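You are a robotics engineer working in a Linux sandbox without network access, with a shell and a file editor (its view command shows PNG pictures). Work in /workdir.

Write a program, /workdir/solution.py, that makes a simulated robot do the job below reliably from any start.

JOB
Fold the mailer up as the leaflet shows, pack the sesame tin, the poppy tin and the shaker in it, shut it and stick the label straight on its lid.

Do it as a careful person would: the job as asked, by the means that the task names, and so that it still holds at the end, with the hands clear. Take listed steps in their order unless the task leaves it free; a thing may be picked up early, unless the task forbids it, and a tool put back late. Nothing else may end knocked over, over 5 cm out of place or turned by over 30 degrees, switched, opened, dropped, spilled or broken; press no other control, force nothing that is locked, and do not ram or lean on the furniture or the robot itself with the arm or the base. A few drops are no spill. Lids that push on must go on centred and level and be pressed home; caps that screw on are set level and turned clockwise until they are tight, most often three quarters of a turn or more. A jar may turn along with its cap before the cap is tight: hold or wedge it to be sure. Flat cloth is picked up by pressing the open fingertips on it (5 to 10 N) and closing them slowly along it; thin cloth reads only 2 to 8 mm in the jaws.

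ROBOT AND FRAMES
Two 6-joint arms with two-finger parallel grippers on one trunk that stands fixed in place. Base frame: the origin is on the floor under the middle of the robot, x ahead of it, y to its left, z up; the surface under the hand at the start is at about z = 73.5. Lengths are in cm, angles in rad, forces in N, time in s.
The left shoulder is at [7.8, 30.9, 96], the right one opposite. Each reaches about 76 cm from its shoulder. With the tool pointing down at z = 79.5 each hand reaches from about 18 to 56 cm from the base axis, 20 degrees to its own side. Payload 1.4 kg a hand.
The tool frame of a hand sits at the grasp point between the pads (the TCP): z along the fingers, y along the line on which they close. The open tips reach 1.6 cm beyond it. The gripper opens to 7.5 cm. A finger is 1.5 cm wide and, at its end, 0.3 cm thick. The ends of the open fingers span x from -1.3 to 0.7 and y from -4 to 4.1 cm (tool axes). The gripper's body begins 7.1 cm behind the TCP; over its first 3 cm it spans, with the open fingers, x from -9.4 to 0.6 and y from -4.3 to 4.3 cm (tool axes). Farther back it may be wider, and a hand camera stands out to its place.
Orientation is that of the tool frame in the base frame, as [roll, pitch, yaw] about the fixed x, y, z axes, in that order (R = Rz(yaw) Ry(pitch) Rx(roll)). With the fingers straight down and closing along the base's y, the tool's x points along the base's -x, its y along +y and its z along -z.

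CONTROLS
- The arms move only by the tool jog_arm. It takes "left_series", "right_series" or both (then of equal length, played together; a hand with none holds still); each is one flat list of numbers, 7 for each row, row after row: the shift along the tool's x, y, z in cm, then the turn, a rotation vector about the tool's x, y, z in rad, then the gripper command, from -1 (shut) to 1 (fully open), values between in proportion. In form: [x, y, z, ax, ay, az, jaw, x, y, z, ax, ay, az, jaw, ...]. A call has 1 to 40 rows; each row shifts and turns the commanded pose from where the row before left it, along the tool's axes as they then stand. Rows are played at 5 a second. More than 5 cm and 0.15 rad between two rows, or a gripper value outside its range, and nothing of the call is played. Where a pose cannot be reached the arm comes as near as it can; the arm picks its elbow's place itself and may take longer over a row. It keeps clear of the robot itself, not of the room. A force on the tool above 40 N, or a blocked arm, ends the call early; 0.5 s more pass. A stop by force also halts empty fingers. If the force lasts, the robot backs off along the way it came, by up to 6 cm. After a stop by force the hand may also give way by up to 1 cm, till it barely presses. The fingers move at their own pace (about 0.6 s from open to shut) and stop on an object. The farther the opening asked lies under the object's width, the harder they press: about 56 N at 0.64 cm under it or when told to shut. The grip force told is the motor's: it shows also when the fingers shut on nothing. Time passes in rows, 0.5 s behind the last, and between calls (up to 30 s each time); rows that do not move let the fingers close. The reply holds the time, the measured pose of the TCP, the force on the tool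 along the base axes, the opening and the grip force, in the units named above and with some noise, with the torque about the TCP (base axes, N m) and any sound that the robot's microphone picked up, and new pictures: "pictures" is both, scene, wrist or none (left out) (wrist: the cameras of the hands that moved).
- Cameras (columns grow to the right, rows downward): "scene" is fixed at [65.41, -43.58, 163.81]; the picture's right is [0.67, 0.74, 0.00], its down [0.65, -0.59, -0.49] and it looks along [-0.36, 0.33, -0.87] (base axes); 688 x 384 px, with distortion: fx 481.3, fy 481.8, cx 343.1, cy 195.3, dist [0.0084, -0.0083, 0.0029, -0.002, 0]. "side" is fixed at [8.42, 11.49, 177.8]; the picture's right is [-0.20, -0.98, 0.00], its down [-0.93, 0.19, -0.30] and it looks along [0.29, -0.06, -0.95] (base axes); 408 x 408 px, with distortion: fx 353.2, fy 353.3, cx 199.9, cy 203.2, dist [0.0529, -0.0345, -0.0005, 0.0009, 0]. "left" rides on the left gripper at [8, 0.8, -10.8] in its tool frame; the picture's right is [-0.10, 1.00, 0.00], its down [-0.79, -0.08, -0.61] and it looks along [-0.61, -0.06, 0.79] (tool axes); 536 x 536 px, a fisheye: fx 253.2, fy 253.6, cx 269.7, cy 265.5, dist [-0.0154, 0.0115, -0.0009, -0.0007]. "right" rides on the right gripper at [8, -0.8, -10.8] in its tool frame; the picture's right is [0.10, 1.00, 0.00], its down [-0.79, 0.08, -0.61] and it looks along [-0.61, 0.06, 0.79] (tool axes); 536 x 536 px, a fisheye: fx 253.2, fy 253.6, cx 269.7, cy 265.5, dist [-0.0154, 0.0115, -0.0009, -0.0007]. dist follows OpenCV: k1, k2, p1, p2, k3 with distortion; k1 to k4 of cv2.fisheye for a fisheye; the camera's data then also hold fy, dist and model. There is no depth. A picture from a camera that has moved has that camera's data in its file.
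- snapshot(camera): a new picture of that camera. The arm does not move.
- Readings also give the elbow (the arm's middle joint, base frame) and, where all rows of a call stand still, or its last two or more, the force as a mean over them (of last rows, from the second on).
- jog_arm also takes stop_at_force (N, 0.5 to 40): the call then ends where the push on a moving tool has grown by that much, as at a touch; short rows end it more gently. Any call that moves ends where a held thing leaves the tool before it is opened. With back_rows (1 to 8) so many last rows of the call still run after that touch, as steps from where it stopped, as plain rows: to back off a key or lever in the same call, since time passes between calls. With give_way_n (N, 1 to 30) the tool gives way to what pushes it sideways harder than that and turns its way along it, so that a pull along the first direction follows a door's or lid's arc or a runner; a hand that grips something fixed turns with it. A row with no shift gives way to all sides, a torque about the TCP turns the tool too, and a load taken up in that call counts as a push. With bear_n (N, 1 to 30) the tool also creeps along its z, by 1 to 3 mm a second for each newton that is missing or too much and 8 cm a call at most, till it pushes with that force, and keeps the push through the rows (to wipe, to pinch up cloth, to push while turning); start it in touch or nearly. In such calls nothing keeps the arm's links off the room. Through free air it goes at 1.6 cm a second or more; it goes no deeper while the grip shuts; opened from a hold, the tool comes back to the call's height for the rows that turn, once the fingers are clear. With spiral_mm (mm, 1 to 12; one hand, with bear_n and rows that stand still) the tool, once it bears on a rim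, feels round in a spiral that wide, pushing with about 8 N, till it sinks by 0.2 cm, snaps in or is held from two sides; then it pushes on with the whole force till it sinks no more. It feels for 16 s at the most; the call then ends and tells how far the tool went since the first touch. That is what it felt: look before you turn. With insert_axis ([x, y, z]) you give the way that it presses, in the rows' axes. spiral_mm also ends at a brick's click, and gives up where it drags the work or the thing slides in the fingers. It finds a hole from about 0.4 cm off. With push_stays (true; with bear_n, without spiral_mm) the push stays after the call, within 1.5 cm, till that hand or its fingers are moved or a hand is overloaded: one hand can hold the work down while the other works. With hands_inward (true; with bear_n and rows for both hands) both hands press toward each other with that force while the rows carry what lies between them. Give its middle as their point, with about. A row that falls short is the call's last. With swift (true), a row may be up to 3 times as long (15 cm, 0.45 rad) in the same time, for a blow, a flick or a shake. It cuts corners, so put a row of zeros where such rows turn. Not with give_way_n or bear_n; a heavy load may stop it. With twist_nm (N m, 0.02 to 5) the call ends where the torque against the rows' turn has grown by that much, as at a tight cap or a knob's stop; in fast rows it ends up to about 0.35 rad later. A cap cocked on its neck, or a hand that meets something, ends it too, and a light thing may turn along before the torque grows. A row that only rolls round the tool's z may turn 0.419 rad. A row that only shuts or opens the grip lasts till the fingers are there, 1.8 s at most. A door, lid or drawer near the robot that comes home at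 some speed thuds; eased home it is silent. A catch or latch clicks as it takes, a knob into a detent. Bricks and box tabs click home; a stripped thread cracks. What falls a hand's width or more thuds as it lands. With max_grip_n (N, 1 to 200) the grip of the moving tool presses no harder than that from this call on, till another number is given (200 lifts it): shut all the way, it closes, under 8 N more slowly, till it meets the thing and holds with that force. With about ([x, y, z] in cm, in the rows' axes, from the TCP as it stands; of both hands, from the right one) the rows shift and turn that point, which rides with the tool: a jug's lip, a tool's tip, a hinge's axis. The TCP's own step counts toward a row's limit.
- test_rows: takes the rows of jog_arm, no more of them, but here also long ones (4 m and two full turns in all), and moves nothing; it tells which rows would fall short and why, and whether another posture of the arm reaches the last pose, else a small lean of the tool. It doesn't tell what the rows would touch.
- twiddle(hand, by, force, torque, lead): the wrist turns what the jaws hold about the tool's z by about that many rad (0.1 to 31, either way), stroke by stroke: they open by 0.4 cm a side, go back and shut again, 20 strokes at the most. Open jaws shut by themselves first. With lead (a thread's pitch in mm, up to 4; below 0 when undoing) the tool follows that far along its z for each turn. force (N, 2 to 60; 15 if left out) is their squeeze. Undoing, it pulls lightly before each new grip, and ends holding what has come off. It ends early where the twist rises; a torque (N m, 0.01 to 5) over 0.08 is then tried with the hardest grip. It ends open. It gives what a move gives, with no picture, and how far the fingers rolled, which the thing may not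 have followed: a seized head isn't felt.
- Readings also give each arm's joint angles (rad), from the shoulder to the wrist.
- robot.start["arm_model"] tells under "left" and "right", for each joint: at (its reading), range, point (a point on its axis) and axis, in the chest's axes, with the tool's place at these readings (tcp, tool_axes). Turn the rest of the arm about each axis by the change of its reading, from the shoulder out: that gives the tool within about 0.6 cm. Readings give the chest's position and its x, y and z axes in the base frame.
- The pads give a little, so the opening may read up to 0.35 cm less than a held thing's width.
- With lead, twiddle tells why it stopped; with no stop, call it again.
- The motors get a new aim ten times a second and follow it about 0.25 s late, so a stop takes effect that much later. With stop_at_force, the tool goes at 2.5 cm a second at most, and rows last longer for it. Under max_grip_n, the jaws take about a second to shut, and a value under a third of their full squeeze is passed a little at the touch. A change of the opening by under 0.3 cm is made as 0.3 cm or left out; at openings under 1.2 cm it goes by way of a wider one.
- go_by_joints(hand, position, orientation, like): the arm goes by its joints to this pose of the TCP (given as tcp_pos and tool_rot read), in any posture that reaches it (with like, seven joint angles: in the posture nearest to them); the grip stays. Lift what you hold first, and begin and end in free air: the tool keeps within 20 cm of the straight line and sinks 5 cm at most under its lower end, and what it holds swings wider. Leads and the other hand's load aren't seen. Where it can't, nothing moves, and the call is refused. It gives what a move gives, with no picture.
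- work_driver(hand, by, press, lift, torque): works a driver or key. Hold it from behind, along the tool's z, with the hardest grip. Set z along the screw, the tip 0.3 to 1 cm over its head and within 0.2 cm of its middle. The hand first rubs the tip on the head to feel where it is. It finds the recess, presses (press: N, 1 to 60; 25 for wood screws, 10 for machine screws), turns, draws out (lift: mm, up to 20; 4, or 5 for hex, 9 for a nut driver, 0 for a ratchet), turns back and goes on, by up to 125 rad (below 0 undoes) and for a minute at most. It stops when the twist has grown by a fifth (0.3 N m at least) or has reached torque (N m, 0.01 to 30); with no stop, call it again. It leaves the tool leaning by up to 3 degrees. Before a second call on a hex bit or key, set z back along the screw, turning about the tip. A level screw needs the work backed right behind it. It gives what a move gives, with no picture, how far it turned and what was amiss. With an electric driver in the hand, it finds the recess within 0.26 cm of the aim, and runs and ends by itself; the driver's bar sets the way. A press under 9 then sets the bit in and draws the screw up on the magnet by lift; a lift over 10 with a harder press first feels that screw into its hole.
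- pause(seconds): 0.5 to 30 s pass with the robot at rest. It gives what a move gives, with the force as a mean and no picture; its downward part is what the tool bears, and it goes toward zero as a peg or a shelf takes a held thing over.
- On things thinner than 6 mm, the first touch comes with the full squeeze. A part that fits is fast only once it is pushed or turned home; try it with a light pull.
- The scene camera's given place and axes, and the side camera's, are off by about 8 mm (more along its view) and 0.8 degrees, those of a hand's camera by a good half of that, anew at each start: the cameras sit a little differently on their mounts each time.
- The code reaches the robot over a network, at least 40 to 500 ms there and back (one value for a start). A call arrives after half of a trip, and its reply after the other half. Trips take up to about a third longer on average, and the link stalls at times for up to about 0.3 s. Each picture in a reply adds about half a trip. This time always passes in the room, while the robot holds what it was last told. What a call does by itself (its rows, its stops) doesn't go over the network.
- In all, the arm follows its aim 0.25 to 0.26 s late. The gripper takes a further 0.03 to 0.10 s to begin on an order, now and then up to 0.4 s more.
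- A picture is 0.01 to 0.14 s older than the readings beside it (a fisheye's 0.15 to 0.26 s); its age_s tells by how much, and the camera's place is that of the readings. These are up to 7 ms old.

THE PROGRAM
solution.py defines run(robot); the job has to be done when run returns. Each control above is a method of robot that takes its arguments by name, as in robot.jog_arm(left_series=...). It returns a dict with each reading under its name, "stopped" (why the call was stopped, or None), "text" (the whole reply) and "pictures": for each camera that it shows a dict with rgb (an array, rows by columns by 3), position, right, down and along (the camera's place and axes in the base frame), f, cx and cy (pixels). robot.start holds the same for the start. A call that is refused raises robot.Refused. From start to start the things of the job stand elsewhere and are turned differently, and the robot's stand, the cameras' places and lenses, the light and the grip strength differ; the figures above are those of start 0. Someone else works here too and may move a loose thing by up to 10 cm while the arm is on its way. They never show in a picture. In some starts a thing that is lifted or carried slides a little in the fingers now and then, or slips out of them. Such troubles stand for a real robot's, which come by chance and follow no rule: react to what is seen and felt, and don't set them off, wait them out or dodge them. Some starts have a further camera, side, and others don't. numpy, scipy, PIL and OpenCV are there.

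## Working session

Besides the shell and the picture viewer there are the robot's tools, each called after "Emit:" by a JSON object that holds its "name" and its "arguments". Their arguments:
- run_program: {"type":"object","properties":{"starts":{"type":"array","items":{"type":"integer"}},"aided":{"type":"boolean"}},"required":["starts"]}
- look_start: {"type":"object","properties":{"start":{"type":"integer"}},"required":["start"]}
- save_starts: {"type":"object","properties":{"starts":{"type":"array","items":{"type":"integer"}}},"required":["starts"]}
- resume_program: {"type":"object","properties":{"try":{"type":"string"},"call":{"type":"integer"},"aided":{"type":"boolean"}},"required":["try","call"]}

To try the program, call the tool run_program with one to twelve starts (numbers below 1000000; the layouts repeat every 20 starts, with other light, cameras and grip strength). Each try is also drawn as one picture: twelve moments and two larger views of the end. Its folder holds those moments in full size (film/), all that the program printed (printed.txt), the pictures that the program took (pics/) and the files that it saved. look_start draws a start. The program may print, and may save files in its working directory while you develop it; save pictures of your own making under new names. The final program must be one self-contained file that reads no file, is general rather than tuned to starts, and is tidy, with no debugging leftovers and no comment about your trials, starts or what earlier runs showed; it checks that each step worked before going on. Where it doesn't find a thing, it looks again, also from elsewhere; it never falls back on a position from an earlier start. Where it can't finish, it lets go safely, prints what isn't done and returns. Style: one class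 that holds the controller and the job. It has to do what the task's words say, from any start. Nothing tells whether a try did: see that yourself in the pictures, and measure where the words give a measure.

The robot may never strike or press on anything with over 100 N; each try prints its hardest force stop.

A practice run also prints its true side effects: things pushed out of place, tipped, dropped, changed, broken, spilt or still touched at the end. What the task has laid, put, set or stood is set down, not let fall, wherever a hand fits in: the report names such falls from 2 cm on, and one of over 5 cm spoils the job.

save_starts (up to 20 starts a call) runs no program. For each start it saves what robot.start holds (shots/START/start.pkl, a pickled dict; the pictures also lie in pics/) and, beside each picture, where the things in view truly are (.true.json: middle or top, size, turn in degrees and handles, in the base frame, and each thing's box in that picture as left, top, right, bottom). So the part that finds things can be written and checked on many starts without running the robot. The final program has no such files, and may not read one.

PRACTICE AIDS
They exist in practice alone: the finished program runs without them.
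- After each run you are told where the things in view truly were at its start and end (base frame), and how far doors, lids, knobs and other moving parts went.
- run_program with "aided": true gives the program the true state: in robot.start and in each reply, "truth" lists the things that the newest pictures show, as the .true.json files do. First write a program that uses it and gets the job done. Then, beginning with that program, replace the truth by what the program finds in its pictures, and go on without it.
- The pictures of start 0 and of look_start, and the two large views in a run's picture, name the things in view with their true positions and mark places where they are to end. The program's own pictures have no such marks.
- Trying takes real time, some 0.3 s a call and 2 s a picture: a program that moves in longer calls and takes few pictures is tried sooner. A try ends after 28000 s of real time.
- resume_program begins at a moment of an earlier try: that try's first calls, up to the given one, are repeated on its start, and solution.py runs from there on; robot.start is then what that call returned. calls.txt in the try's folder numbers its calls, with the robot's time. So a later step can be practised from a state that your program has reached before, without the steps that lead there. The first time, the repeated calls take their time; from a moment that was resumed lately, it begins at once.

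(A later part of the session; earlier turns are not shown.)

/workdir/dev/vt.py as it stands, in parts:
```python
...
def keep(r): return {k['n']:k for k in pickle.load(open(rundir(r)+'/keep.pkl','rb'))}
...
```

```bash
cd /workdir/dev; V=1 N=14 ./sh.py 064:35 14-14 | sed 's/ [ps][a-z]*=([^)]*)//g' | cut -c1-230;  V=1 N=22 ./sh.py 064:39 14-14 | sed 's/ [ps][a-z]*=([^)]*)//g' | cut -c1-230; G='tuck_flap' V=1 ./sh.py 064:22,26,30,34,36,37 14-14 | sed 's/ [ps][a-z]*=([^)]*)//g'; sed -n 1,75p src/a_geometry.py
```

```text
#### 064_start35
== 14 shut the lid call 152 t 719 1500 | PLACE [42 5.3 -.4] .0 [2.9 9 9 9 9 9 9 9 9 9]
153 confirm l[9.1 7.8 11.8]e[.1 -.2 -.2]w0.0 r[-4 .1 18.6]e[-.1 .1 -.1] L=33 | SEE 337 .99 [41.9 5.2 -.5] err [.1 -.2 .5]
154 tuck_flap l[6.2 -1.2 4.1]e[-.1 -.2 -.1]w0.0 r[-6 -.1 10.9]e[-.3 -.1 -.5] L=51 TF=76
155 tuck_flap l[3.2 -1.3 4.1]e[-3.1 -.3 -.1]w0.0 r[-.9 -1 9.9]e[3 -1 .4]w6.0 L=20 M=(39.2,5.6,-3,1) TF=74
156 tuck_flap r[-.2 -1 9.4]e[4.2 -1 2.7]w4.8 M=(39.3,5.7,-4,0) TF=83
FAIL shut the lid the finger slid off the tuck flap
157 let_go l[5.5 17.7 10.9]e[.2 -.2 .2]w2.0 r[-3.7 -18 16.6]e[.1 0 0] M=(39.2,5.8,1,0)
158 act l[-3.3 19.7 13.9]e[-.2 -.2 -.1] r[-2.8 -20.1 13.9]e[0 -.1 -.1] | SEE 331 .88 [39.3 5.7 1] err [.1 -.1 0] L=27~0/21? TF=64~2/83? | PLACE [39.3 5.7 1] .0 [5.3 9 9 7.8 9 9 9 9 9 9]
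159 confirm l[9.1 7.8 12]e[.1 -.2 0]w0.0 r[-2.8 .1 19.5]e[-.1 .1 -.3] L=27 TF=64 | SEE 345 .99 [39.2 5.5 1.1] err [0 -.3 .1]
160 tuck_flap l[6.2 -1.2 4]e[-.1 -.2 -.2]w0.0 r[-5.8 0 11.3]e[-.1 0 -.1] L=51 TF=74
161 tuck_flap l[3.2 -1.2 4.1]e[-3.1 -.2 -.1]w0.0 r[-.9 -1.1 9.9]e[2.9 -1.1 .4]w5.9 L=20 M=(36.6,5.9,-1,1)
162 tuck_flap r[-.2 -1 9.4]e[4.2 -1 2.6]w4.7 L=22 M=(36.7,6,-2,0) TF=83
FAIL shut the lid the finger slid off the tuck flap
163 let_go l[5.8 17.8 10.9]e[.1 -.1 .1]w2.0 r[-4 -17.9 16.7]e[0 0 0] M=(36.6,6,3,0)
#### 064_start39
== 14 shut the lid call 129 t 634 1327 | PLACE [41 6 0] .0 [4 9 9 7.1 7.2 9 9 9 9 9]
130 confirm l[-5.3 20.7 14]e[-.3 -.1 0] r[-5.7 -5 8.6]e[0 .1 .2]w4.5 M=(45.1,12.6,-9,0) | SEE 341 .9 [45.2 12.7 -9.6] err [.1 .1 -.6]
FAIL shut the lid the mailer has moved
131 let_go l[-11.5 16.2 19.1]e[-.2 -.1 .3] r[-5.8 -19.3 16.6]e[-.1 -.1 0] M=(45.3,12.9,-9,0)
132 act l[-6.3 19.1 14]e[.2 -.1 0] r[.2 -20.1 14.3]e[.1 .2 .3] | SEE 470 .99 [45.5 12.9 -9.2] err [.2 0 -.2] L=37~0/50? TF=60~1/63? | PLACE [41 6 0] .0 [4 9 9 7.1 7.2 9 9 9 9 9]
133 confirm l[-6.5 19.1 14]e[.1 0 0] r[-5.8 -5.2 8.7]e[-.1 -.2 .3]w4.5 M=(48.7,18.1,-15,0) TF=65 | SEE 344 .87 [48.9 18.3 -15.4] err [.2 .2 -.4]
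FAIL shut the lid the mailer has moved
134 let_go l[-13.2 15 18.8]e[-.2 -.1 0] r[-5.3 -20 16.6]e[0 .1 0] M=(49,18.4,-15,0) TF=63
135 act l[-11.7 15 13.8]e[-.3 -.2 -.2] r[-.8 -23.3 14.3]e[-.1 .1 .3] | SEE 466 .95 [49.3 18.5 -15] err [.3 .1 0] L=36~0/50? TF=61~1/63 | PLACE [41 6 0] .0 [4 9 9 7.1 7.2 9 9 9 9 9]
136 confirm l[-11.9 14.8 13.8]e[-.3 -.2 -.2] r[-5.8 -5 8.9]e[-.1 0 .5]w4.5 L=38 M=(52.7,23.5,-21,0) | SEE 335 .85 [53 23.6 -21.1] err [.3 .1 -.1]
FAIL shut the lid the mailer has moved
137 let_go l[-18.8 12.3 18.8]e[0 .2 0] r[-4.6 -20.7 16.8]e[-.2 .3 0] L=35 M=(53,23.6,-20,0)
138 act l[-14.9 7.6 13.9]e[-.2 -.1 -.1] r[-.5 -29.7 14.2]e[-.2 -.1 .2] | SEE 474 .96 [53.3 23.6 -20.7] err [.3 0 -.7] L=36~1/35 TF=60~2/63 | PLACE [41 6 0] .0 [4 8.1 9 7.1 7.2 9 9 9 9 9]
139 confirm l[-15.2 7.5 13.9]e[-.2 -.1 -.1] r[-7.4 -10 8]e[-1.7 -5 -.4]w4.5 L=40 M=(53.8,24.6,-21,0) | SEE 371 .88 [53.9 24.7 -21.7] err [.1 .1 -.7]
140 hold_front r[-7.7 -8.9 2.8]e[-2 -6.4 -.2]w0.0 L=35 M=(56.2,26.1,-21,0)
FAIL shut the lid the front wall was missed
141 let_go l[-19.2 12.2 18.7]e[-.4 .1 -.1] r[-4.6 -21 10.8]e[0 0 .2]w2.0
142 act l[-15 7.4 13.9]e[-.1 -.2 -.1] r[-.7 -29.7 14.5]e[.1 .2 .5] | SEE 422 .96 [56.5 26.1 -21.5] err [.3 0 -.5] L=36~1/35 TF=61~2/63 | PLACE [41 6 0] .0 [4 3.9 9 7.1 7.2 9 9 9 9 9]
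143 confirm l[-17.2 3.7 13.8]e[-.1 -.2 -.2] r[-8.6 -13.6 7.2]e[-3 -8.5 -1.2]w4.4 | SEE 357 .96 [56.5 26.2 -21.5] err [.3 .1 -.5]
144 hold_front r[-9.1 -12.7 2.5]e[-3.4 -10.2 -.5]w0.0 M=(57.3,26.7,-21,0)
FAIL shut the lid the front wall was missed
145 let_go l[-21.9 10.7 18.8]e[-.1 0 0] r[-7 -22 10.7]e[-.1 .1 .3]w2.0
#### 064_start22
132 tuck_flap l[6.2 -.9 4.1]e[-.1 .1 -.1]w0.0 r[-5.8 -.1 11.1]e[-.2 -.1 -.3] L=51 TF=76
133 tuck_flap l[5.8 -.8 4]e[-.5 .2 -.2]w0.0 r[-4.1 -.3 9.1]e[-.3 -.3 -.4]w6.0 L=54 M=(41.9,3.5,4,0) TF=116
134 tuck_flap r[-4.3 -.3 6.6]e[.1 -.3 -.2]w4.6 L=69 M=(42.1,3.5,4,0)
#### 064_start26
131 tuck_flap l[6.4 -1.1 4]e[.1 -.1 -.2]w0.0 r[-6 -.3 11.1]e[-.4 -.3 -.2] L=51 TF=77
132 tuck_flap l[6.2 -1 4]e[-.1 0 -.2]w0.0 r[-4.3 -.7 8.9]e[-.5 -.7 -.6]w6.0 L=56 M=(43.5,6.7,8,0) TF=116
133 tuck_flap r[-4.5 -.9 6.5]e[-.1 -.9 -.3]w4.6 L=71 M=(43.7,6.7,8,0)
#### 064_start30
135 tuck_flap l[6.3 -1 4.2]e[0 0 0]w0.0 r[-5.8 -.1 11.1]e[-.2 -.1 -.3] L=51 TF=75
136 tuck_flap l[6 -.9 4.2]e[-.3 .1 0]w0.0 r[-3.9 -.3 9.1]e[-.1 -.3 -.5]w6.0 L=54 TF=116
137 tuck_flap r[-4.1 -.4 7]e[.3 -.4 .2]w4.7 L=67 M=(42.7,4.4,5,0)
#### 064_start34
136 tuck_flap l[6.3 -.7 4.4]e[0 .3 .2]w0.0 r[-5.8 -.3 11]e[-.2 -.3 -.4] L=53 M=(43.4,9.2,3,0) TF=76
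137 tuck_flap l[6.3 -.7 4.4]e[0 .3 .2]w0.0 r[-4.1 -.8 8.5]e[-.3 -.8 -1]w6.0 L=56 TF=116
138 tuck_flap r[-4.2 -.9 6.8]e[.3 -.9 .1]w4.7 L=66 M=(43.6,9.2,3,0)
143 tuck_flap l[6.3 -.8 4.5]e[0 .2 .3]w0.0 r[-5.6 0 11.1]e[0 0 -.3] L=54 M=(41.7,9,2,0) TF=76
144 tuck_flap l[6.2 -.8 4.6]e[-.1 .2 .4]w0.0 r[-4.2 -.8 8.8]e[-.3 -.8 -.7]w6.1 L=57 TF=116
145 tuck_flap r[-4.3 -.8 6.8]e[.2 -.8 .1]w4.6 L=68 M=(41.9,9,3,0)
#### 064_start36
137 tuck_flap l[6.3 -1 4.2]e[0 0 0]w0.0 r[-5.9 -.1 11.4]e[-.3 -.1 0] L=51 TF=76
138 tuck_flap l[5.9 -1.1 4.2]e[-.4 -.1 0]w0.0 r[-4.1 -.7 9]e[-.3 -.7 -.5]w6.0 L=48 TF=116
139 tuck_flap r[-4.1 -.6 7.2]e[.4 -.6 .5]w4.7 L=62 M=(42.6,4.9,7,0)
#### 064_start37
125 tuck_flap l[6.2 -1 4.2]e[-.1 0 0]w0.0 r[-6.1 -.2 11]e[-.4 -.2 -.4] L=53 TF=76
126 tuck_flap l[6.1 -1 4.2]e[-.2 0 0]w0.0 r[-4.3 -.6 8.8]e[-.5 -.6 -.7]w6.0 L=58 M=(43.1,7.6,3,0) TF=116
127 tuck_flap r[-4.5 -.7 6.4]e[0 -.7 -.4]w4.6 L=73 M=(43.3,7.6,3,0)
"""Fold a mailer, pack two tins and a shaker in it, shut it and label it.

Lengths are in cm, forces in N and angles in degrees, except for joint angles (rad).
Moves are written in the mailer's frame: the origin is on the table under the middle of its
base, u points from the front wall to the back wall, v to the left and z up.
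"""
import re
from contextlib import suppress
from functools import partial
from types import SimpleNamespace

import cv2
import numpy as np
from scipy.optimize import least_squares
from scipy.spatial import cKDTree
from scipy.spatial.transform import Rotation

X, Y, Z = np.eye(3)
LEFT, RIGHT = 1, -1
HANDS = (LEFT, RIGHT)
NAME = {LEFT: "left", RIGHT: "right"}
TABLE = 73.5
ATTEMPTS = 5
FELT, ANY = None, -90               # in place of the least angle that a crease has to show


# ---------------------------------------------------------------- rigid motions

def sin(angle):
    return np.sin(np.radians(angle))


def cos(angle):
    return np.cos(np.radians(angle))


def bearing(vector):
    return np.degrees(np.arctan2(vector[1], vector[0]))


def spin(axis, radians):
    """Rotation matrices about coordinate axis 0, 1 or 2."""
    matrix = np.zeros(np.shape(radians) + (3, 3))
    i, j = (axis + 1) % 3, (axis + 2) % 3
    matrix[..., axis, axis] = 1
    matrix[..., i, i] = matrix[..., j, j] = np.cos(radians)
    matrix[..., j, i] = np.sin(radians)
    matrix[..., i, j] = -matrix[..., j, i]
    return matrix


def rx(angle):
    return spin(0, np.radians(angle))


def ry(angle):
    return spin(1, np.radians(angle))


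def rz(angle):
    return spin(2, np.radians(angle))


def pose(position=(0, 0, 0), rotation=np.eye(3)):
    matrix = np.zeros(np.shape(position)[:-1] + (4, 4))
    matrix[..., :3, :3], matrix[..., :3, 3], matrix[..., 3, 3] = rotation, position, 1
    return matrix


def on_table(x, y, yaw=0):
    return pose([x, y, TABLE], rz(yaw))


def apply(frame, points):
    """Carry many points by one frame, or one point by many frames."""
```

```bash
cd /workdir/dev; V=1 N=60 W=260 ./sh.py 064:21 4-9 | sed 's/ [ps][a-z]*=([^)]*)//g' | cut -c1-300
```

```text
#### 064_start21
== 4 raise the walls call 39 t 151 346 | PLACE [30.5 5 4.5] .2 [4.8 4.9 6.2 1.7 2.1 1.8 9 9 8.9 9]
40 confirm l[2.1 12.5 2.8]e[.1 0 0]w0.0 r[1.6 -12.8 2.6]e[-.4 -.3 -.2]w0.0 | SEE 234 .75 [25.5 11 .4] err [0 -.1 .4]
41 act l[4.4 19.6 14]e[.3 -.1 0] r[1.1 -20.1 14.3]e[.1 .1 .3] M=(30.2,6,3,0) | SEE 376 .99 [30.2 6.1 2.6] err [0 .1 -.4] | PLACE [30.2 6.1 2.6] .2 [3.7 1.5 6.4 1.3 3.4 2.3 9 9 9 9]
42 confirm l[8.7 10.7 7.3]e[.3 .2 -.2]w4.0 r[-2.1 -24.2 15]e[-.1 -.2 0] | SEE 315 .95 [30.2 6 2.6] err [0 0 -.4]
43 raise_walls l[8.6 10.7 2.1]e[.1 .2 -.3]w0.2 LBE=89 M=(30.2,6.2,3,0)
44 raise_walls l[7.8 10.5 3.7]e[.1 .2 .4]w0.2 r[-2.1 -24.3 15]e[-.1 -.3 0] BW=35 LBE=91 M=(29.7,6.3,2,0)
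45 raise_walls l[10.2 10.3 2.6]e[1.7 -.2 .2]w0.2 r[-2.1 -24.3 15]e[-.1 -.3 0] BW=14 L=42 M=(33.6,6.1,3,56) | SEE 68 .3 [31.4 6 2.6] err [-2.2 -.1 -.4] tilt=65~5/?
FAIL raise the walls the base didn't tip up
46 let_go l[11.8 17.6 10.9]e[-.2 .1 0]w2.2 r[-3.4 -24.3 19.1]e[.2 -.2 .1] BW=11 L=14 M=(30,5.2,4,0)
47 act l[2.6 20 14]e[.1 .1 0] r[.6 -19.8 14.2]e[-.1 .2 .2] | SEE 358 .99 [30 5.3 4.1] err [0 .1 .1] BW=20~0/11? FW=1~3/0? tilt=1~1/? | PLACE [33 6 0] .0 [2.3 3.8 4.3 3.7 2.3 4.6 9 8.3 8.8 9]
48 confirm l[.9 12.7 2.5]e[0 .2 -.3]w0.0 r[-1.1 -12.7 2.6]e[-.2 -.2 -.2]w0.0 | SEE 204 .77 [30 5.2 3.9] err [0 0 -.1]
49 act l[.3 19.9 14.1]e[.3 -.1 .1] r[.2 -19.9 14]e[.2 .1 0] M=(33,5.9,2,0) | SEE 353 .97 [33.1 6 2.2] err [.1 .1 .2] | PLACE [33.1 6 2.2] .1 [2.8 1.3 3.3 4.1 2 4.7 9 8.6 8.2 9]
50 confirm l[8 10.5 8]e[.5 0 -.2]w4.0 r[-2.1 -23.8 14.8]e[-.1 .2 -.2] | SEE 265 .9 [33.1 6 2.2] err [.1 .1 .2]
51 raise_walls l[7.9 10.7 3.2]e[.4 .2 0]w0.2 M=(33,6.1,2,0)
52 raise_walls l[7.3 10.4 4]e[.7 0 .3]w0.2 r[-2.1 -23.9 14.8]e[-.1 .1 -.2] BW=43 M=(34.2,5.9,2,0)
53 raise_walls l[8.9 10.6 3.1]e[.5 .1 .7]w0.2 r[-2.1 -23.9 14.8]e[-.1 .1 -.2] BW=34 L=16 M=(34.6,6.1,2,42) | SEE 123 .58 [33.5 6.1 3] err [-1.1 0 1] tilt=43~0/?
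54 raise_walls r[1.8 2.6 14]e[1.1 .1 -.1]w0.2 BW=65 FW=14 M=(37,6.2,2,73)
55 act l[9 24.3 14]e[0 .3 0]w3.0 r[10 2.4 13.5]e[2 -.1 -1.3]w0.2 BW=92 FW=6 L=24 M=(42.4,6.3,3,95)
56 act l[9 24.3 14]e[0 .3 0]w3.0 r[-4.3 -12.7 12.6]e[.1 .2 .1]w4.5 FW=55 M=(33.8,6.2,3,0)
57 act l[9 24.3 14]e[0 .3 0]w3.0 r[-4 -14.7 13.1]e[0 .3 .1]w4.5
58 act l[.3 20.2 14.1]e[-.2 .2 .1] r[-1.4 -19.8 13.9]e[.2 .1 -.1] | SEE 343 .98 [33.9 6.1 2.5] err [.1 -.1 -.5] BW=55~0/92? FW=54~1/55? tilt=0~1/?
== 5 crease the front wall call 58 t 256 582 | PLACE [35 6 -9] .1 [8.8 2.3 7.5 4.3 2.6 9 9 9 9 9]
59 confirm l[-1.1 12.7 2.6]e[-.1 .2 -.2]w0.0 r[-1.1 -12.6 2.5]e[-.1 -.1 -.3]w0.0 | SEE 186 .74 [33.7 6.1 2.3] err [-.1 -.1 -.7]
60 act l[-5.2 19.6 13.9]e[-.1 .2 -.1] r[1 -20.1 13.8]e[-.2 -.1 -.2] M=(34.6,6.1,-5,0) | SEE 335 .97 [34.8 6.1 -5.1] err [.2 0 -.1] | PLACE [34.8 6.1 -5.1] .1 [8.6 1.1 5.8 5.1 2.2 9 9 9 9 9]
61 confirm l[-3.7 19.9 13.9]e[-.1 .2 -.1] r[-8.4 -1.4 9.1]e[0 .1 -.1]w5.0 BW=44 | SEE 224 .81 [34.9 6.2 -4.8] err [.3 .1 .2]
62 confirm l[-3.7 19.8 13.9]e[-.1 .2 -.1] r[-5.7 3.5 4.2]e[.3 1 .5]w0.2 FW=80 M=(35.1,6.6,-5,3) | SEE 149 .67 [35.6 6.8 -4.1] err [.5 .2 .9]
63 crease_front l[-2.3 9.1 3.3]e[.4 .1 0]w0.0 r[-3 2.5 2.4]e[-.1 0 -.1]w0.2 BW=32 FW=139 LFE=-6 M=(36.1,6.2,-4,0) RFE=-6
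64 crease_front l[-1.8 9 2.8]e[.6 0 -.1]w0.0 r[-2.8 -8.1 11.9]e[.2 -.1 -.1]w2.5 BW=36 FW=146 LFE=-21 M=(36.3,6.2,-4,0) RFE=-21
65 crease_front l[-1.4 9 2.1]e[.4 0 .2]w0.0 FW=156 LFE=-51 RFE=-51
66 crease_front l[-7.7 15.2 10.1]e[.3 .2 .1]w0.0 FW=90 LFE=-25 RFE=-25
67 act l[-3.8 19.9 14]e[.2 .1 0] r[-1 -20 14.1]e[.2 .2 .1] | SEE 351 .97 [36.5 6.3 -4.5] err [.2 .1 -.5] BW=45~0/36? LFE=-23~2/-25 RFE=-23~2/-25
== 6 fold the front ears call 67 t 298 668 | PLACE [36.5 6.3 -4.5] .1 [5.4 8.2 7.2 5.4 1.5 9 9 9 2.3 9]
68 confirm l[-4.9 20.2 14]e[.3 .1 0] r[-5.6 -7.5 8.1]e[0 0 -.3]w4.5 | SEE 249 .85 [36.5 6.4 -4.6] err [.2 .2 -.6]
69 hold_front r[-5.6 -4.8 2.7]e[0 .2 -.3]w0.2 M=(36.8,6.2,-4,0)
70 confirm l[-4.9 20.2 14]e[.3 .1 0] r[-5.6 -4.8 2.7]e[.1 .2 -.3]w0.2 | SEE 199 .74 [36.8 6.4 -4.6] err [0 .2 -.6]
71 sweep_front_ear l[-5 7.9 2.7]e[.4 .9 -.3]w0.6 LFE=172 M=(37.1,5.9,-6,0)
72 sweep_front_ear l[-4.9 7.5 2.6]e[.5 .5 -.4]w0.6 r[-5 -7.7 2.7]e[.4 -.7 -.3]w0.7 M=(37.4,5.6,-4,0) RFE=172
73 act l[-3.6 15.8 11.2]e[.4 -.2 .2]w5.5 r[-3.7 -16.3 11.1]e[.3 -.3 .1]w5.5 LFE=103 M=(36.8,6.2,-6,0) RFE=101
74 act l[-4.5 19.7 14]e[.1 0 0] r[-1.5 -20 13.9]e[-.1 .2 -.1] | SEE 352 .98 [37 6.2 -5.9] err [.2 0 .1]
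== 7 lift the left side flap call 74 t 337 747 | PLACE [37 6.2 -5.9] .0 [7.2 9 9 9 1.4 9 9 9 8.2 9]
75 confirm l[-5.6 5.5 8.7]e[.1 -.1 .1]w4.5 r[-2.1 -31.3 15]e[-.1 -.3 0] BW=40 L=14 | SEE 286 .92 [36.9 6.1 -5.8] err [.1 -.1 .2]
76 hold_front l[-5.7 5.1 2.5]e[-.1 .1 -.1]w0.2
77 act l[-5.3 5 9.6]e[.4 0 0]w3.0 LOW=22 M=(37.1,6.4,-6,0)
78 act l[-5.1 19.7 14]e[0 .1 0] r[-.9 -20 13.9]e[0 .2 -.1] | SEE 356 .98 [37.2 6.5 -5.7] err [.1 .1 .3] LOW=22~1/22
== 8 lift the right side flap call 78 t 361 786 | PLACE [37.2 6.5 -5.7] .0 [8.2 9 8 8.5 1.6 9 9 9 4.2 9]
79 confirm l[-1.9 31.3 14.9]e[.1 .3 -.1] r[-5.7 -5.4 8.6]e[0 .2 0]w4.5 | SEE 256 .92 [37.1 6.5 -6] err [0 .1 0]
80 hold_front r[-5.7 -5.2 2.4]e[-.1 -.2 -.2]w0.2
81 act r[-5.5 -4.8 9.4]e[.1 .2 -.2]w3.0 ROW=22
82 act l[-5 19.7 14]e[-.1 .1 0] r[-1.1 -20.1 13.8]e[-.1 .1 -.2] | SEE 354 .99 [37.4 6.4 -5.9] err [.2 0 .1] ROW=22~1/22
== 9 roll the left side wall call 82 t 385 827 | PLACE [42 10 0] .0 [8.7 3.7 3.9 7.9 2.9 6.8 9 9 9 9]
83 confirm l[-5.4 19.7 14]e[-.1 0 0] r[-5.8 -4.7 8.4]e[-.1 .4 -.1]w4.4 | SEE 227 .86 [37.4 6.4 -6] err [.2 0 0]
84 hold_front r[-5.7 -2.5 3.1]e[0 0 .1]w0.2 M=(37.5,6.4,-6,0)
85 act l[-2.9 20.1 14]e[.1 .1 0] r[-3.1 -20.1 13.9]e[-.1 -.1 -.1] M=(42,10.1,0,0) | SEE 318 .97 [42.2 10.1 -.1] err [.2 0 -.1] | PLACE [42.2 10.1 -.1] .0 [8.6 3.8 3.9 8.1 2.9 6.9 9 9 9 9]
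86 confirm l[-3.1 19.9 14]e[.1 .1 0] r[4.2 -10.2 10.3]e[0 .3 0]w4.0 | SEE 298 .97 [42.1 10.2 -.1] err [.1 .1 -.1]
87 confirm l[-3.1 19.9 14]e[.1 .1 0] r[3.2 -10.3 2.4]e[-.1 .2 .1]w0.2 BW=80 M=(42,10.3,0,0) RBE=90 | SEE 212 .83 [42.3 10.4 .6] err [.3 .1 .6] BW=92~0/80
88 roll_side_wall l[0 10.9 3.6]e[0 -.3 .3]w4.8 LBE=96 LIW=22 LOW=91 LWT=68 M=(41.8,10.2,1,0)
89 roll_side_wall l[.8 10.3 2.1]e[.8 -.2 .3]w0.8 LBE=90 LFE=90 LIW=115 LWT=65 M=(41.8,10,1,0) RBE=92
90 roll_side_wall l[-.1 10.3 .6]e[-.1 -.2 -.4]w0.9 LIW=119 LWT=61
91 roll_side_wall l[-.3 10.3 1.6]e[-.3 -.2 -.2]w0.8 LIW=121 LWT=59
92 roll_side_wall l[-.7 10.4 .6]e[-.7 -.1 -.4]w0.9 LIW=119 LWT=61
```

```bash
cd /workdir/dev; V=1 N=40 W=260 ./sh.py 064:21 c93-130 | sed 's/ [ps][a-z]*=([^)]*)//g' | cut -c1-260; G='BW=\d+~' ./sh.py 064 9-9 | sed 's/ [ps][a-z]*=([^)]*)//g' | grep -v '^####' | cut -c1-100 | tr '\n' ';'; python3 vt.py 064:21 87L 87R 87S 87l 87r 87s; cat src/b_vision.py
```

```text
#### 064_start21
93 roll_side_wall l[-.4 10.5 1.3]e[-.4 0 -.5]w0.8 LIW=121 LWT=59 M=(41.7,10.2,1,0)
94 roll_side_wall l[-.9 10.6 .5]e[-.9 .1 -.5]w0.9 LIW=119 LWT=61
95 roll_side_wall l[-.2 10.5 1.4]e[-.2 0 -.4]w0.8 LIW=121 LWT=59
96 roll_side_wall l[-.8 10.6 .2]e[-.8 .1 -.8]w0.9 LIW=118 LWT=61
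FAIL roll the left side wall the tabs didn't click
97 let_go l[-4.8 17.8 7.7]e[0 -.3 -.1]w3.0 r[-3.7 -18 7.9]e[.1 0 -.1]w2.2 BW=75 FW=88 LIW=97 LOW=88 LWT=40 M=(36.9,18.7,-5,10)
98 act l[-2.7 20.2 14.1]e[.1 .2 .1] r[-3.2 -20 13.8]e[0 0 -.2] L=16 LBE=85 LIW=72 LOW=52 LWT=33 M=(36.7,18.5,-5,0) | SEE 301 .9 [36.8 18.6 -4.9] err [.1 .1 .1] BW=57~0/75? FW=79~1/88 LOW=48~2/52 LWT=43~11/33 LIW=57~10/72 | PLACE [42 10 0] .0 [9 3.7 8.5 7.9 2.6
99 confirm l[1.6 12.2 14.1]e[.1 .2 .1] r[-5.8 -5 8.3]e[-.2 0 -.1]w4.5 RBE=70 RFE=95 ROW=17 | SEE 222 .84 [36.8 18.6 -5] err [.1 .1 0]
100 hold_front r[-5.5 -2.2 3]e[.1 .3 0]w0.2 BW=46 M=(37,18.6,-5,0)
101 act l[-3.1 20 14]e[-.1 0 0] r[-3 -20.1 13.8]e[0 -.1 -.2] M=(41.9,9.9,0,0)
102 act l[-3.1 20 14]e[-.1 0 0] r[-3 -20.1 13.8]e[0 -.1 -.2] | SEE 281 .91 [42.2 9.8 -.3] err [.3 -.1 -.3] | PLACE [42.2 9.8 -.3] .0 [9 3.9 7.6 8.1 2.3 9 9 9 8.9 9]
103 confirm l[-3.4 20.2 14]e[-.1 0 0] r[4.2 -10.3 10.4]e[.3 .2 .1]w4.0 | SEE 255 .91 [41.9 9.9 .1] err [0 0 .1]
104 confirm l[-3.4 20.2 14]e[-.1 0 0] r[3.3 -10.3 2.6]e[0 .1 .3]w0.2 BW=79 M=(42,9.8,1,0) RBE=92 | SEE 176 .79 [42.3 9.8 1.8] err [.3 0 .8] BW=93~0/79
105 roll_side_wall l[-.4 11 1.2]e[-.4 -.1 -.6]w3.2 LBE=89 LIW=103 LOW=89 LWT=52
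106 roll_side_wall l[-.5 10.4 1.2]e[-.5 -.1 -.6]w0.8 LIW=123 LWT=56 M=(41.8,9.6,2,0)
107 roll_side_wall l[-.7 10.4 .6]e[-.7 -.1 -.4]w0.9 LIW=120 LWT=60
108 roll_side_wall l[-.3 10.5 1.4]e[-.3 0 -.4]w0.8 LIW=122 LWT=57
109 roll_side_wall l[-.7 10.6 .5]e[-.7 .1 -.5]w0.9 LIW=119 LWT=60
110 roll_side_wall l[-.3 10.4 1.2]e[-.3 -.1 -.6]w0.8 LIW=122 LWT=58 M=(42,9.5,1,0)
111 roll_side_wall l[-.7 10.6 .3]e[-.7 .1 -.7]w0.9 LIW=119 LWT=61
112 roll_side_wall l[-.4 10.4 1.3]e[-.4 -.1 -.5]w0.8 LIW=121 LWT=58
113 roll_side_wall l[-.8 10.6 .2]e[-.8 .1 -.8]w0.9 LIW=119 LWT=61
FAIL roll the left side wall the tabs didn't click
114 let_go l[-4.4 18.4 8]e[.3 .3 .1]w2.9 r[-4.1 -17.9 8.2]e[-.1 0 .1]w2.2 LBE=84 LIW=71 LOW=52 LWT=32 M=(40.8,12,2,0) RBE=70 RFE=88
115 act l[-2.2 20.2 13.9]e[.1 .1 -.1] r[-3.7 -19.7 13.8]e[-.1 .2 -.2] | SEE 336 .95 [41.1 12.1 1.7] err [.3 .1 -.3] BW=58~0/79? FW=72~1/88? LOW=51~1/52 LWT=48~9/32 LIW=55~10/71 | PLACE [41.1 12.1 1.7] .0 [8.8 2.5 7.8 7.4 4.8 9 9 9 9 9]
116 confirm l[-1.1 17.8 13.9]e[.2 .1 -.1] r[4 -10.1 10.2]e[.2 .4 -.1]w4.0 | SEE 232 .86 [41.1 12.1 1.8] err [.3 .1 -.2]
117 confirm l[-1.1 17.8 13.9]e[.2 .1 -.1] r[3.5 -10.4 3.2]e[.2 .1 .8]w0.2 BW=47 M=(40,12.2,2,0) RBE=91 | SEE 164 .64 [40.5 12.4 2.4] err [.5 .2 .4] BW=61~0/47
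118 confirm l[-.3 17.5 13.9]e[.2 .1 -.1] r[3.5 -10.6 3.1]e[.2 -.2 .7]w0.2 BW=58 M=(40,12.2,3,0) | SEE 130 .61 [40.6 12.4 3.8] err [.6 .2 .8] BW=73~0/58
119 confirm l[0 17.5 13.9]e[.2 .1 -.1] r[3.6 -10.6 3.1]e[.3 -.2 .7]w0.2 M=(40.1,12.2,4,0) | SEE 117 .56 [40.8 12.5 5.5] err [.7 .3 1.5] BW=74~0/58
FAIL roll the left side wall the back wall didn't come upright
120 let_go l[-1.3 18.2 18.9]e[0 0 .1] r[-5.2 -17.5 7.2]e[0 0 -.1]w2.2 LOW=50 M=(39.8,11.8,0,0) RFE=82
121 act l[-1.2 20.2 13.6]e[-.2 0 -.4] r[-4.9 -19.7 13.9]e[0 0 -.1] | SEE 394 .96 [39.9 11.7 .3] err [.1 -.1 .3] BW=58~0/58? FW=72~1/89? LOW=49~1/50 LWT=51~10/32 LIW=53~11/71 | PLACE [39.9 11.7 .3] .0 [8.4 1.6 9 6 4.8 9 9 9 9 9]
122 confirm l[-2.2 20.7 13.6]e[-.2 0 -.4] r[3.9 -10.3 10.5]e[.1 .2 .2]w4.0 BW=47 L=18 | SEE 278 .89 [39.8 11.8 .3] err [0 0 .3]
123 confirm l[-2.2 20.7 13.6]e[-.2 0 -.4] r[3.3 -10.4 2.5]e[0 .1 .2]w0.2 BW=78 M=(39.8,11.7,1,0) | SEE 178 .71 [40 11.7 1.7] err [.2 0 .7] BW=93~0/78
124 roll_side_wall l[-.1 11.2 1.4]e[-.1 .1 -.4]w3.2 LBE=89 LIW=107 LOW=89 LWT=48 M=(39.6,11.7,2,0)
125 roll_side_wall l[-.3 10.6 1.2]e[-.3 .1 -.6]w0.8 LIW=124 LWT=56 M=(39.5,11.6,2,1)
126 roll_side_wall l[-.4 10.5 .7]e[-.4 0 -.3]w1.0 LIW=121 LWT=58 M=(39.6,11.6,2,0)
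127 roll_side_wall l[-.3 10.5 1.5]e[-.3 0 -.3]w0.8 LIW=123
128 roll_side_wall l[-.6 10.6 .6]e[-.6 .1 -.4]w0.9 LIW=119 LWT=60
129 roll_side_wall l[-.4 10.5 1.2]e[-.4 0 -.6]w0.8 LIW=122 LWT=57
(87) S212 .83 [.3 .1 .6] BW=92~0/80;(98) S301 .9 [.1 .1 .1] BW=57~0/75? FW=79~1/88 LOW=48~2/52 LWT=43~11/33 LIW=57~10/72;(104) S176 .79 [.3 0 .8] BW=93~0/79;(115) S336 .95 [.3 .1 -.3] BW=58~0/79? FW=72~1/88? LOW=51~1/52 LWT=48~9/32 LIW=55~10/71;(117) S164 .64 [.5 .2 .4] BW=61~0/47;(118) S130 .61 [.6 .2 .8] BW=73~0/58;(119) S117 .56 [.7 .3 1.5] BW=74~0/58;(121) S394 .96 [.1 -.1 .3] BW=58~0/58? FW=72~1/89? LOW=49~1/50 LWT=51~10/32 LIW=53~11/71;(123) S178 .71 [.2 0 .7] BW=93~0/78;(136) S329 .93 [.3 .1 -.5] BW=58~0/78? FW=76~1/89? LOW=51~1/52 LWT=49~10/31 LIW=51~12/71;(141) S175 .73 [.4 .1 .8] BW=92~0/78;(152) S330 .97 [.4 0 -.3] BW=58~0/78? FW=76~1/90? LOW=51~1/52 LWT=58~10/31 LIW=52~11/71;(80) S345 .85 [.2 -.1 -.7] BW=90~0/90;(76) S326 .93 [.1 0 .1] BW=90~0/90;(78) S373 .9 [0 0 .1] BW=90~0/90;(80) S596 .96 [0 0 .3] BW=90~0/90;(86) S348 .88 [0 .1 .2] BW=90~0/90;(81) S309 .84 [-.1 0 .3] BW=90~0/90;(99) S334 .85 [0 -.1 -.3] BW=88~0/90;(79) S221 .89 [.2 .1 .4] BW=91~0/90;(73) S311 .85 [.1 -.2 .4] BW=90~0/90;;(76) S349 .9 [0 -.1 0] BW=89~0/89;# ---------------------------------------------------------------- pictures

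def make_view(picture):
    """A picture with its camera and its colours, measured against the blue of the table."""
    axes = Rotation.from_matrix(np.c_[picture["right"], picture["down"], picture["along"]])
    view = SimpleNamespace(
        pose=pose(picture["position"], axes.as_matrix()), dist=np.array(picture["dist"]),
        focal=np.array([picture["f"], picture["fy"]]), fisheye=picture["model"] == "fisheye",
        centre=np.array([picture["cx"], picture["cy"]]),
        rgb=cv2.GaussianBlur(np.asarray(picture["rgb"], "f4"), (0, 0), .8) + 4)
    red, green, blue = np.moveaxis(np.log(view.rgb), 2, 0)
    magenta, warmth, value = red + blue - 2 * green, red - blue, view.rgb.max(2)
    table = (warmth < -.17) & (abs(magenta) < .12) & (value > 60)
    usual = [np.median(channel[table]) if table.sum() > 2000 else default
             for channel, default in ((magenta, 0), (warmth, -.28), (value, 150))]
    view.magenta, view.warmth, view.light = magenta - usual[0], warmth - usual[1], value / usual[2]
    off_blue = view.warmth - 1.4 * view.magenta
    grey = (off_blue > .15) & (view.magenta < .25) & ((off_blue < .42) | (view.light < .5))
    hidden = cv2.morphologyEx((grey | (view.light < .25)).astype("u1"), cv2.MORPH_OPEN, disc(2))
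    # 1 on card, -1 on what lies behind it, 0 where the robot may be in the way.
    view.card = np.clip((view.magenta - .19) / .12, -1, 1) * (1 - cv2.dilate(hidden, disc(1)))
    view.coarse = cv2.blur(view.card, (3, 3))[1::3, 1::3].copy()
    return view


def disc(radius):
    return cv2.getStructuringElement(cv2.MORPH_ELLIPSE, (2 * radius + 1,) * 2)


def project(view, points):
    """The pixels at which a camera sees points."""
    x, y, z = np.moveaxis((points - view.pose[:3, 3]) @ view.pose[:3, :3], -1, 0)
    k = view.dist
    if view.fisheye:
        radius = np.hypot(x, y) + 1e-9
        angle = np.minimum(np.arctan2(radius, z), 2)
        gain = angle * np.polyval([*k[3::-1], 1], angle ** 2) / radius
        x, y = x * gain, y * gain
    else:
        x, y = x / z, y / z
        square = x * x + y * y
        gain = np.polyval([k[4], k[1], k[0], 1], square) + 2 * k[2] * y + 2 * k[3] * x
        x, y = x * gain + k[3] * square, y * gain + k[2] * square
    return np.stack([x, y], -1) * view.focal + view.centre


def pick(image, pixels):
    """An image's values on a 2-D array of pixels; zero outside of it."""
    return cv2.remap(np.asarray(image, "f4"), pixels.astype("f4"), None, cv2.INTER_LINEAR)


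def silhouette(pixels, size):
    """The mask that the panels cover, given the pixels of their outline points."""
    mask = np.zeros(size, "u1")
    for outline in np.split(np.rint(pixels * 16).astype("i4"), RIM_STARTS):
        cv2.fillPoly(mask, [outline], 1, shift=4)
    return mask


def coverage(views, shape):
    """How many coarse pixels of card a shape covers, less those of background."""
    points = rim_points(shape)
    return sum(np.vdot(view.coarse, silhouette((project(view, points) - 1) / 3, view.coarse.shape))
               for view in views)


def search_shape(views, shape, spread):
    """Coarse fit: change the values named in `spread` till the model covers the card best."""
    def score(trial):
        return coverage(views, trial) - 2 * sum(((trial[key] - shape[key]) / spread[key]) ** 2
                                                for key in spread)

    best, top = shape, score(shape)
    for stride in (2, 1, .5, .25, .12):
        improved = True
        while improved:
            improved = False
            for key in spread:
                for sign in (1, -1):
                    trial = {**best, key: best[key] + sign * stride * spread[key]}
                    value = score(trial)
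                    if value > top + 1:
                        best, top, improved = trial, value, True
                        break
    return best


def match_outline(view, shape, reach):
    """Find the card's edge within `reach` pixels of the model's silhouette.

    Gives the matched outline points, their outward normals in the picture, the offsets along
    these, and how many points could have been matched.
    """
    points = rim_points(shape, view.pose[:3, 3])
    pixels = project(view, points)
    along = np.einsum("nij,nj->ni", panel_frames(shape)[RIM_PANEL, :3, :3], RIM_DIRECTION)
    normals = (project(view, points + .01 * along) - pixels) @ [[0, 1], [-1, 0]]
    normals /= np.linalg.norm(normals, axis=1, keepdims=True) + 1e-12
    cover = pick(silhouette(pixels, view.card.shape),
                 pixels[:, None] + np.array([-4, -2, 2, 4])[:, None] * normals[:, None])
    outward = cover @ [.5, .5, -.5, -.5]
    normals *= np.sign(outward)[:, None]
    steps = np.arange(-reach - 3, reach + 4)
    lines = pick(view.card, pixels[:, None] + steps[:, None] * normals[:, None])
    split = np.argmax((np.cumsum(lines, 1) - .05 * abs(steps))[:, 2:-3], 1) + 2
    near = np.take_along_axis(lines, split[:, None] + np.arange(-2, 4), 1)
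    across = steps[split, None] + np.arange(-5, 5)
    tint = pick(view.rgb, pixels[:, None] + across[..., None] * normals[:, None]) @ [1, -2, 1]
    inside, outside = tint[:, :2].mean(1), tint[:, -2:].mean(1)
    filled = (tint[:, 2:-2].mean(1) - outside) / np.maximum(inside - outside, 5)
    offsets = steps[split] - 3.5 + 6 * np.clip(filled, 0, 1)
    visible = (abs(outward) > .9) & ~RIM_CORNER
    found = visible & (near[:, :2].mean(1) > .5) & (near[:, 4:].mean(1) < -.5)
    open_to_view = visible & (lines[:, reach:reach + 7] != 0).all(1)
    return np.flatnonzero(found), normals[found], offsets[found], np.sum(open_to_view | found)


def refine_shape(views, shape, spread, expected):
    """Fine fit of the values named in `spread` to the card's edges.

    Gives the shape, the uncertainty of each value, and the number and share of outline points
    that agree with the pictures.
    """
    keys = list(spread)
    prior = np.array([spread[key] ** -2. for key in keys])
    for reach in (16, 12, 8, 6, 4, 4, 3, 3):
        normal = np.diag(prior)
        pull = prior * [expected[key] - shape[key] for key in keys]
        points = rim_points(shape)
        moved = np.array([rim_points({**shape, key: shape[key] + .01}) for key in keys])
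        agreeing = total = 0
        for view in views:
            index, normals, offsets, count = match_outline(view, shape, reach)
            slope = np.sum((project(view, moved[:, index]) - project(view, points[index]))
                           * normals, 2) / .01
            weight = .2 / (1 + (offsets / (reach / 3)) ** 2)
            normal += slope * weight @ slope.T
            pull += slope * weight @ offsets
            agreeing, total = agreeing + len(index), total + count
        change = np.linalg.solve(normal, pull)
        shape = {**shape, **{key: shape[key] + step for key, step in zip(keys, change)}}
    doubt = dict(zip(keys, np.sqrt(np.diag(np.linalg.inv(normal)))))
    return SimpleNamespace(shape=shape, doubt=doubt, points=agreeing, share=agreeing / max(total, 1))
```

View /workdir/dev/v.png

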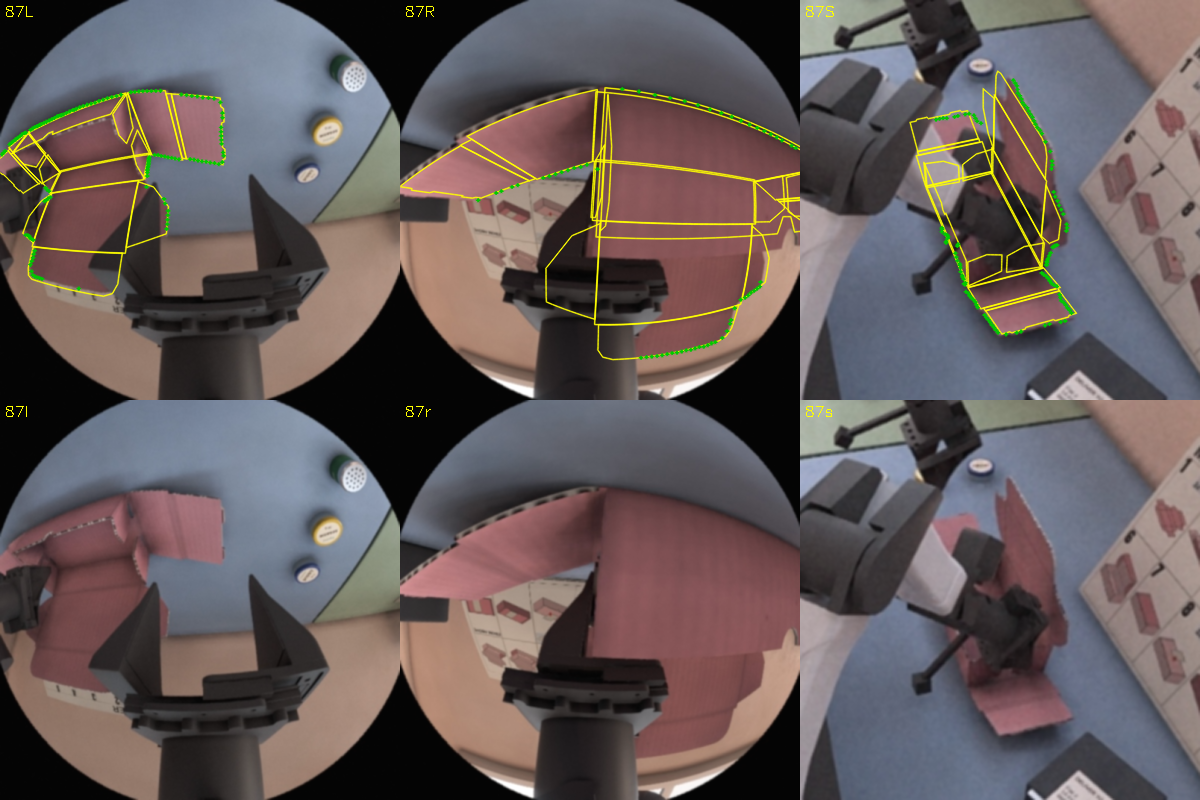

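```bash
cd /workdir/dev; for r in 063 064; do G='raise_walls l.*(BW|LBE)|tilt=[2-9][0-9]' V=1 W=300 ./sh.py $r 4-4 | sed 's/ [ps][a-z]*=([^)]*)//g; s/ r\[[^]]*\]e\[[^]]*\]//; s/raise_walls //' | grep -v SEE | tr '\n' '|' | sed 's/####/\n/g' | cut -c1-260; done; python3 - <<'E'
from vt import *
for s in (21,22,26,28,30,32,34,35,36,37,39):
    K=keep(f'064:{s}');print(s,max(k['reply']['left_grasp_force'] for k in K.values()),max(k['reply']['right_grasp_force'] for k in K.values()),end=' | ')
E
```

```text
 063_start20|46 l[4.8 10.3 3.9]e[.1 -.2 .6]w0.2 BW=81 M=(33.9,3.5,-3,0)|47 l[8.8 10.4 2.7]e[.4 -.1 .3]w0.2 BW=38 M=(34.7,3.4,-2,37)|
 063_start22|48 l[4.1 10.3 4]e[.2 -.2 .7]w0.2 BW=82 LBE=93 M=(34.9,-.5,8,0)|49 l[8.7 10.3 2.5]e[.2 -.2 0]w0.2 BW=39 LBE=90 M=(36.6,-.4,10,39)|
 063_start23|41 l[8.7 10.4 2.5]e[.2 0 0]w0.2 LBE=89|42 l[5.5 10.3 3.8]e[.1 -.1 .5]w0.2 BW=81 LBE=92 M=(33.4,1.5,3,0)|43 l[8.9 10.4 2.6]e[.5 -.1 .1]w0.2 BW=38 LBE=89 M=(33.8,1.7,4,38)|
 063_start24|38 l[8.1 9.6 4.1]e[.4 -.5 .8]w0.2 BW=81 M=(33.9,1.5,3,0)|39 l[8.8 10.1 2.7]e[.3 -.3 .2]w0.2 BW=39 M=(31.5,1.7,6,39)|
 063_start25|41 l[4.6 10.4 3.9]e[0 -.1 .6]w0.2 BW=81 M=(33.4,3.1,3,0)|42 l[8.6 10.5 2.5]e[.2 .1 0]w0.2 BW=39 M=(34.6,3.1,5,38)|
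 063_start27|46 l[5.6 10.3 3.6]e[.3 -.2 .3]w0.2 BW=80 LBE=89 M=(33.6,4.1,1,0)|47 l[9.1 10.2 2.7]e[.7 -.3 .3]w0.2 BW=38 M=(33.7,4.2,0,37)|
 063_start28|48 l[6.3 10.3 4.9]e[1.4 -.3 1.6]w0.2 BW=44 M=(31.2,3,-6,0)|49 l[10.4 10.3 2]e[1.9 -.2 -.4]w0.2 BW=20 L=35 M=(35.3,2.3,-7,55)|62 l[6.8 10.5 3.9]e[.3 0 .1]w0.2 BW=43 M=(33.8,3,-7,0)|63 l[8.8 10.5 3]e[.3 0 .5]w0.2 BW=35 M=(34.8,2.7,-5,42)|
 063_start29|48 l[5.1 10.2 4]e[.2 -.3 .7]w0.2 BW=81 M=(34,2.9,-4,0)|49 l[8.9 10.5 2.8]e[.4 0 .4]w0.2 BW=38 LBE=89 LOW=3 M=(34.4,2.8,-2,37)|
 063_start31|45 l[6.3 10 3.9]e[.4 -.2 .6]w0.2 BW=80 M=(33.9,8.6,4,0)|46 l[8.9 10.4 2.7]e[.4 -.1 .2]w0.2 BW=38 M=(33.4,8.6,6,38)|
 063_start32|50 l[10.3 10 1.1]e[1.9 -.5 -1.3]w0.2 LBE=89 M=(34.1,1.8,-5,1)|51 l[4.9 10.4 4.5]e[.7 -.1 1.2]w0.2 BW=53 LBE=91 M=(30.8,2.5,-5,0)|52 l[10.2 10.1 1.7]e[1.7 -.4 -.7]w0.2 BW=24 L=22 LBE=89 M=(35.6,1.8,-6,49)|61 l[6.8 10.3 4.3]e[.6 -.2 .6]w0.2 BW=48 M=
 063_start33|51 l[6.8 10.4 4.4]e[.6 -.5 1.1]w0.2 BW=79 M=(33.7,1.5,-12,0)|52 l[9.2 10.5 2.2]e[.8 0 -.2]w0.2 BW=38 M=(33,1.4,-9,39)|
 063_start35||

 064_start21|43 l[8.6 10.7 2.1]e[.1 .2 -.3]w0.2 LBE=89 M=(30.2,6.2,3,0)|44 l[7.8 10.5 3.7]e[.1 .2 .4]w0.2 BW=35 LBE=91 M=(29.7,6.3,2,0)|45 l[10.2 10.3 2.6]e[1.7 -.2 .2]w0.2 BW=14 L=42 M=(33.6,6.1,3,56)|52 l[7.3 10.4 4]e[.7 0 .3]w0.2 BW=43 M=(34.2,5.9,2,0)|53 l
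 064_start22|45 l[3.9 10.4 4]e[0 -.1 .7]w0.2 BW=81 M=(34.1,.4,7,0)|46 l[8.7 10.4 2.7]e[.2 -.1 .3]w0.2 BW=39 LBE=89 M=(35.6,.6,8,38)|
 064_start26|44 l[6.8 10.2 3.9]e[.4 -.3 .6]w0.2 BW=81 M=(33.6,2.9,-2,0)|45 l[8.9 10.4 2.7]e[.5 -.1 .2]w0.2 BW=39 M=(33,2.8,1,38)|
 064_start28|46 l[5 10 3.9]e[.1 -.5 .6]w0.2 BW=81 M=(33.5,3.1,-5,0)|47 l[8.8 10.2 2.6]e[.4 -.3 .2]w0.2 BW=39 M=(34.6,2.7,-2,38)|
 064_start30|45 l[4.8 10.2 4.3]e[.7 -.3 1]w0.2 BW=82 M=(33.9,.8,0,0)|46 l[8.9 10.4 2.3]e[.5 -.1 -.1]w0.2 BW=39 M=(35.1,.7,2,39)|
 064_start32|51 l[4.9 10.2 4]e[.2 -.3 .7]w0.2 BW=81 LBE=93 M=(33.8,3.1,-5,0)|52 l[8.8 10.4 2.4]e[.4 -.1 0]w0.2 BW=39 LBE=90 M=(34.9,2.8,-2,38)|
 064_start34|49 l[6.2 9.9 4.2]e[.4 -.6 1]w0.2 BW=81 M=(34.3,3.7,-3,0)|50 l[8.7 10.5 2.6]e[.3 0 .1]w0.2 BW=38 M=(33.5,3.9,-1,39)|
 064_start35|53 l[4.4 10.1 3.9]e[.3 -.4 .6]w0.2 BW=81 M=(33.6,2.8,-4,0)|54 l[8.7 10.4 2.2]e[.3 0 -.2]w0.2 BW=39 M=(35.2,2.7,-1,38)|
 064_start36|47 l[5.7 10 4.4]e[.5 -.4 1.1]w0.2 BW=82 M=(34.2,1.9,0,0)|48 l[8.8 10.3 2.6]e[.3 -.2 .2]w0.2 BW=39 M=(33.9,1.8,2,38)|
 064_start37|38 l[6 10 4.3]e[.6 -.4 1]w0.2 BW=81 M=(34.1,6.1,1,0)|39 l[8.8 10.4 2.5]e[.4 -.1 .1]w0.2 BW=39 M=(33.8,6.2,2,39)|
 064_start38||
 064_start39|42 l[8.5 9.6 4.6]e[.6 -.8 1.3]w0.2 BW=79 M=(34.6,4.5,0,0)|43 l[8.6 10.4 2.8]e[.2 -.1 .4]w0.2 BW=37 L=3 M=(31.3,4.9,1,41)|
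21 54.4 54.4 | 22 53.6 53.5 | 26 58.1 58.4 | 28 55.3 55.4 | 30 59.1 59.1 | 32 58.5 58.4 | 34 59.4 59.6 | 35 56.3 56.3 | 36 60.2 60.3 | 37 54.3 54.4 | 39 57.0 57.9 | 
```

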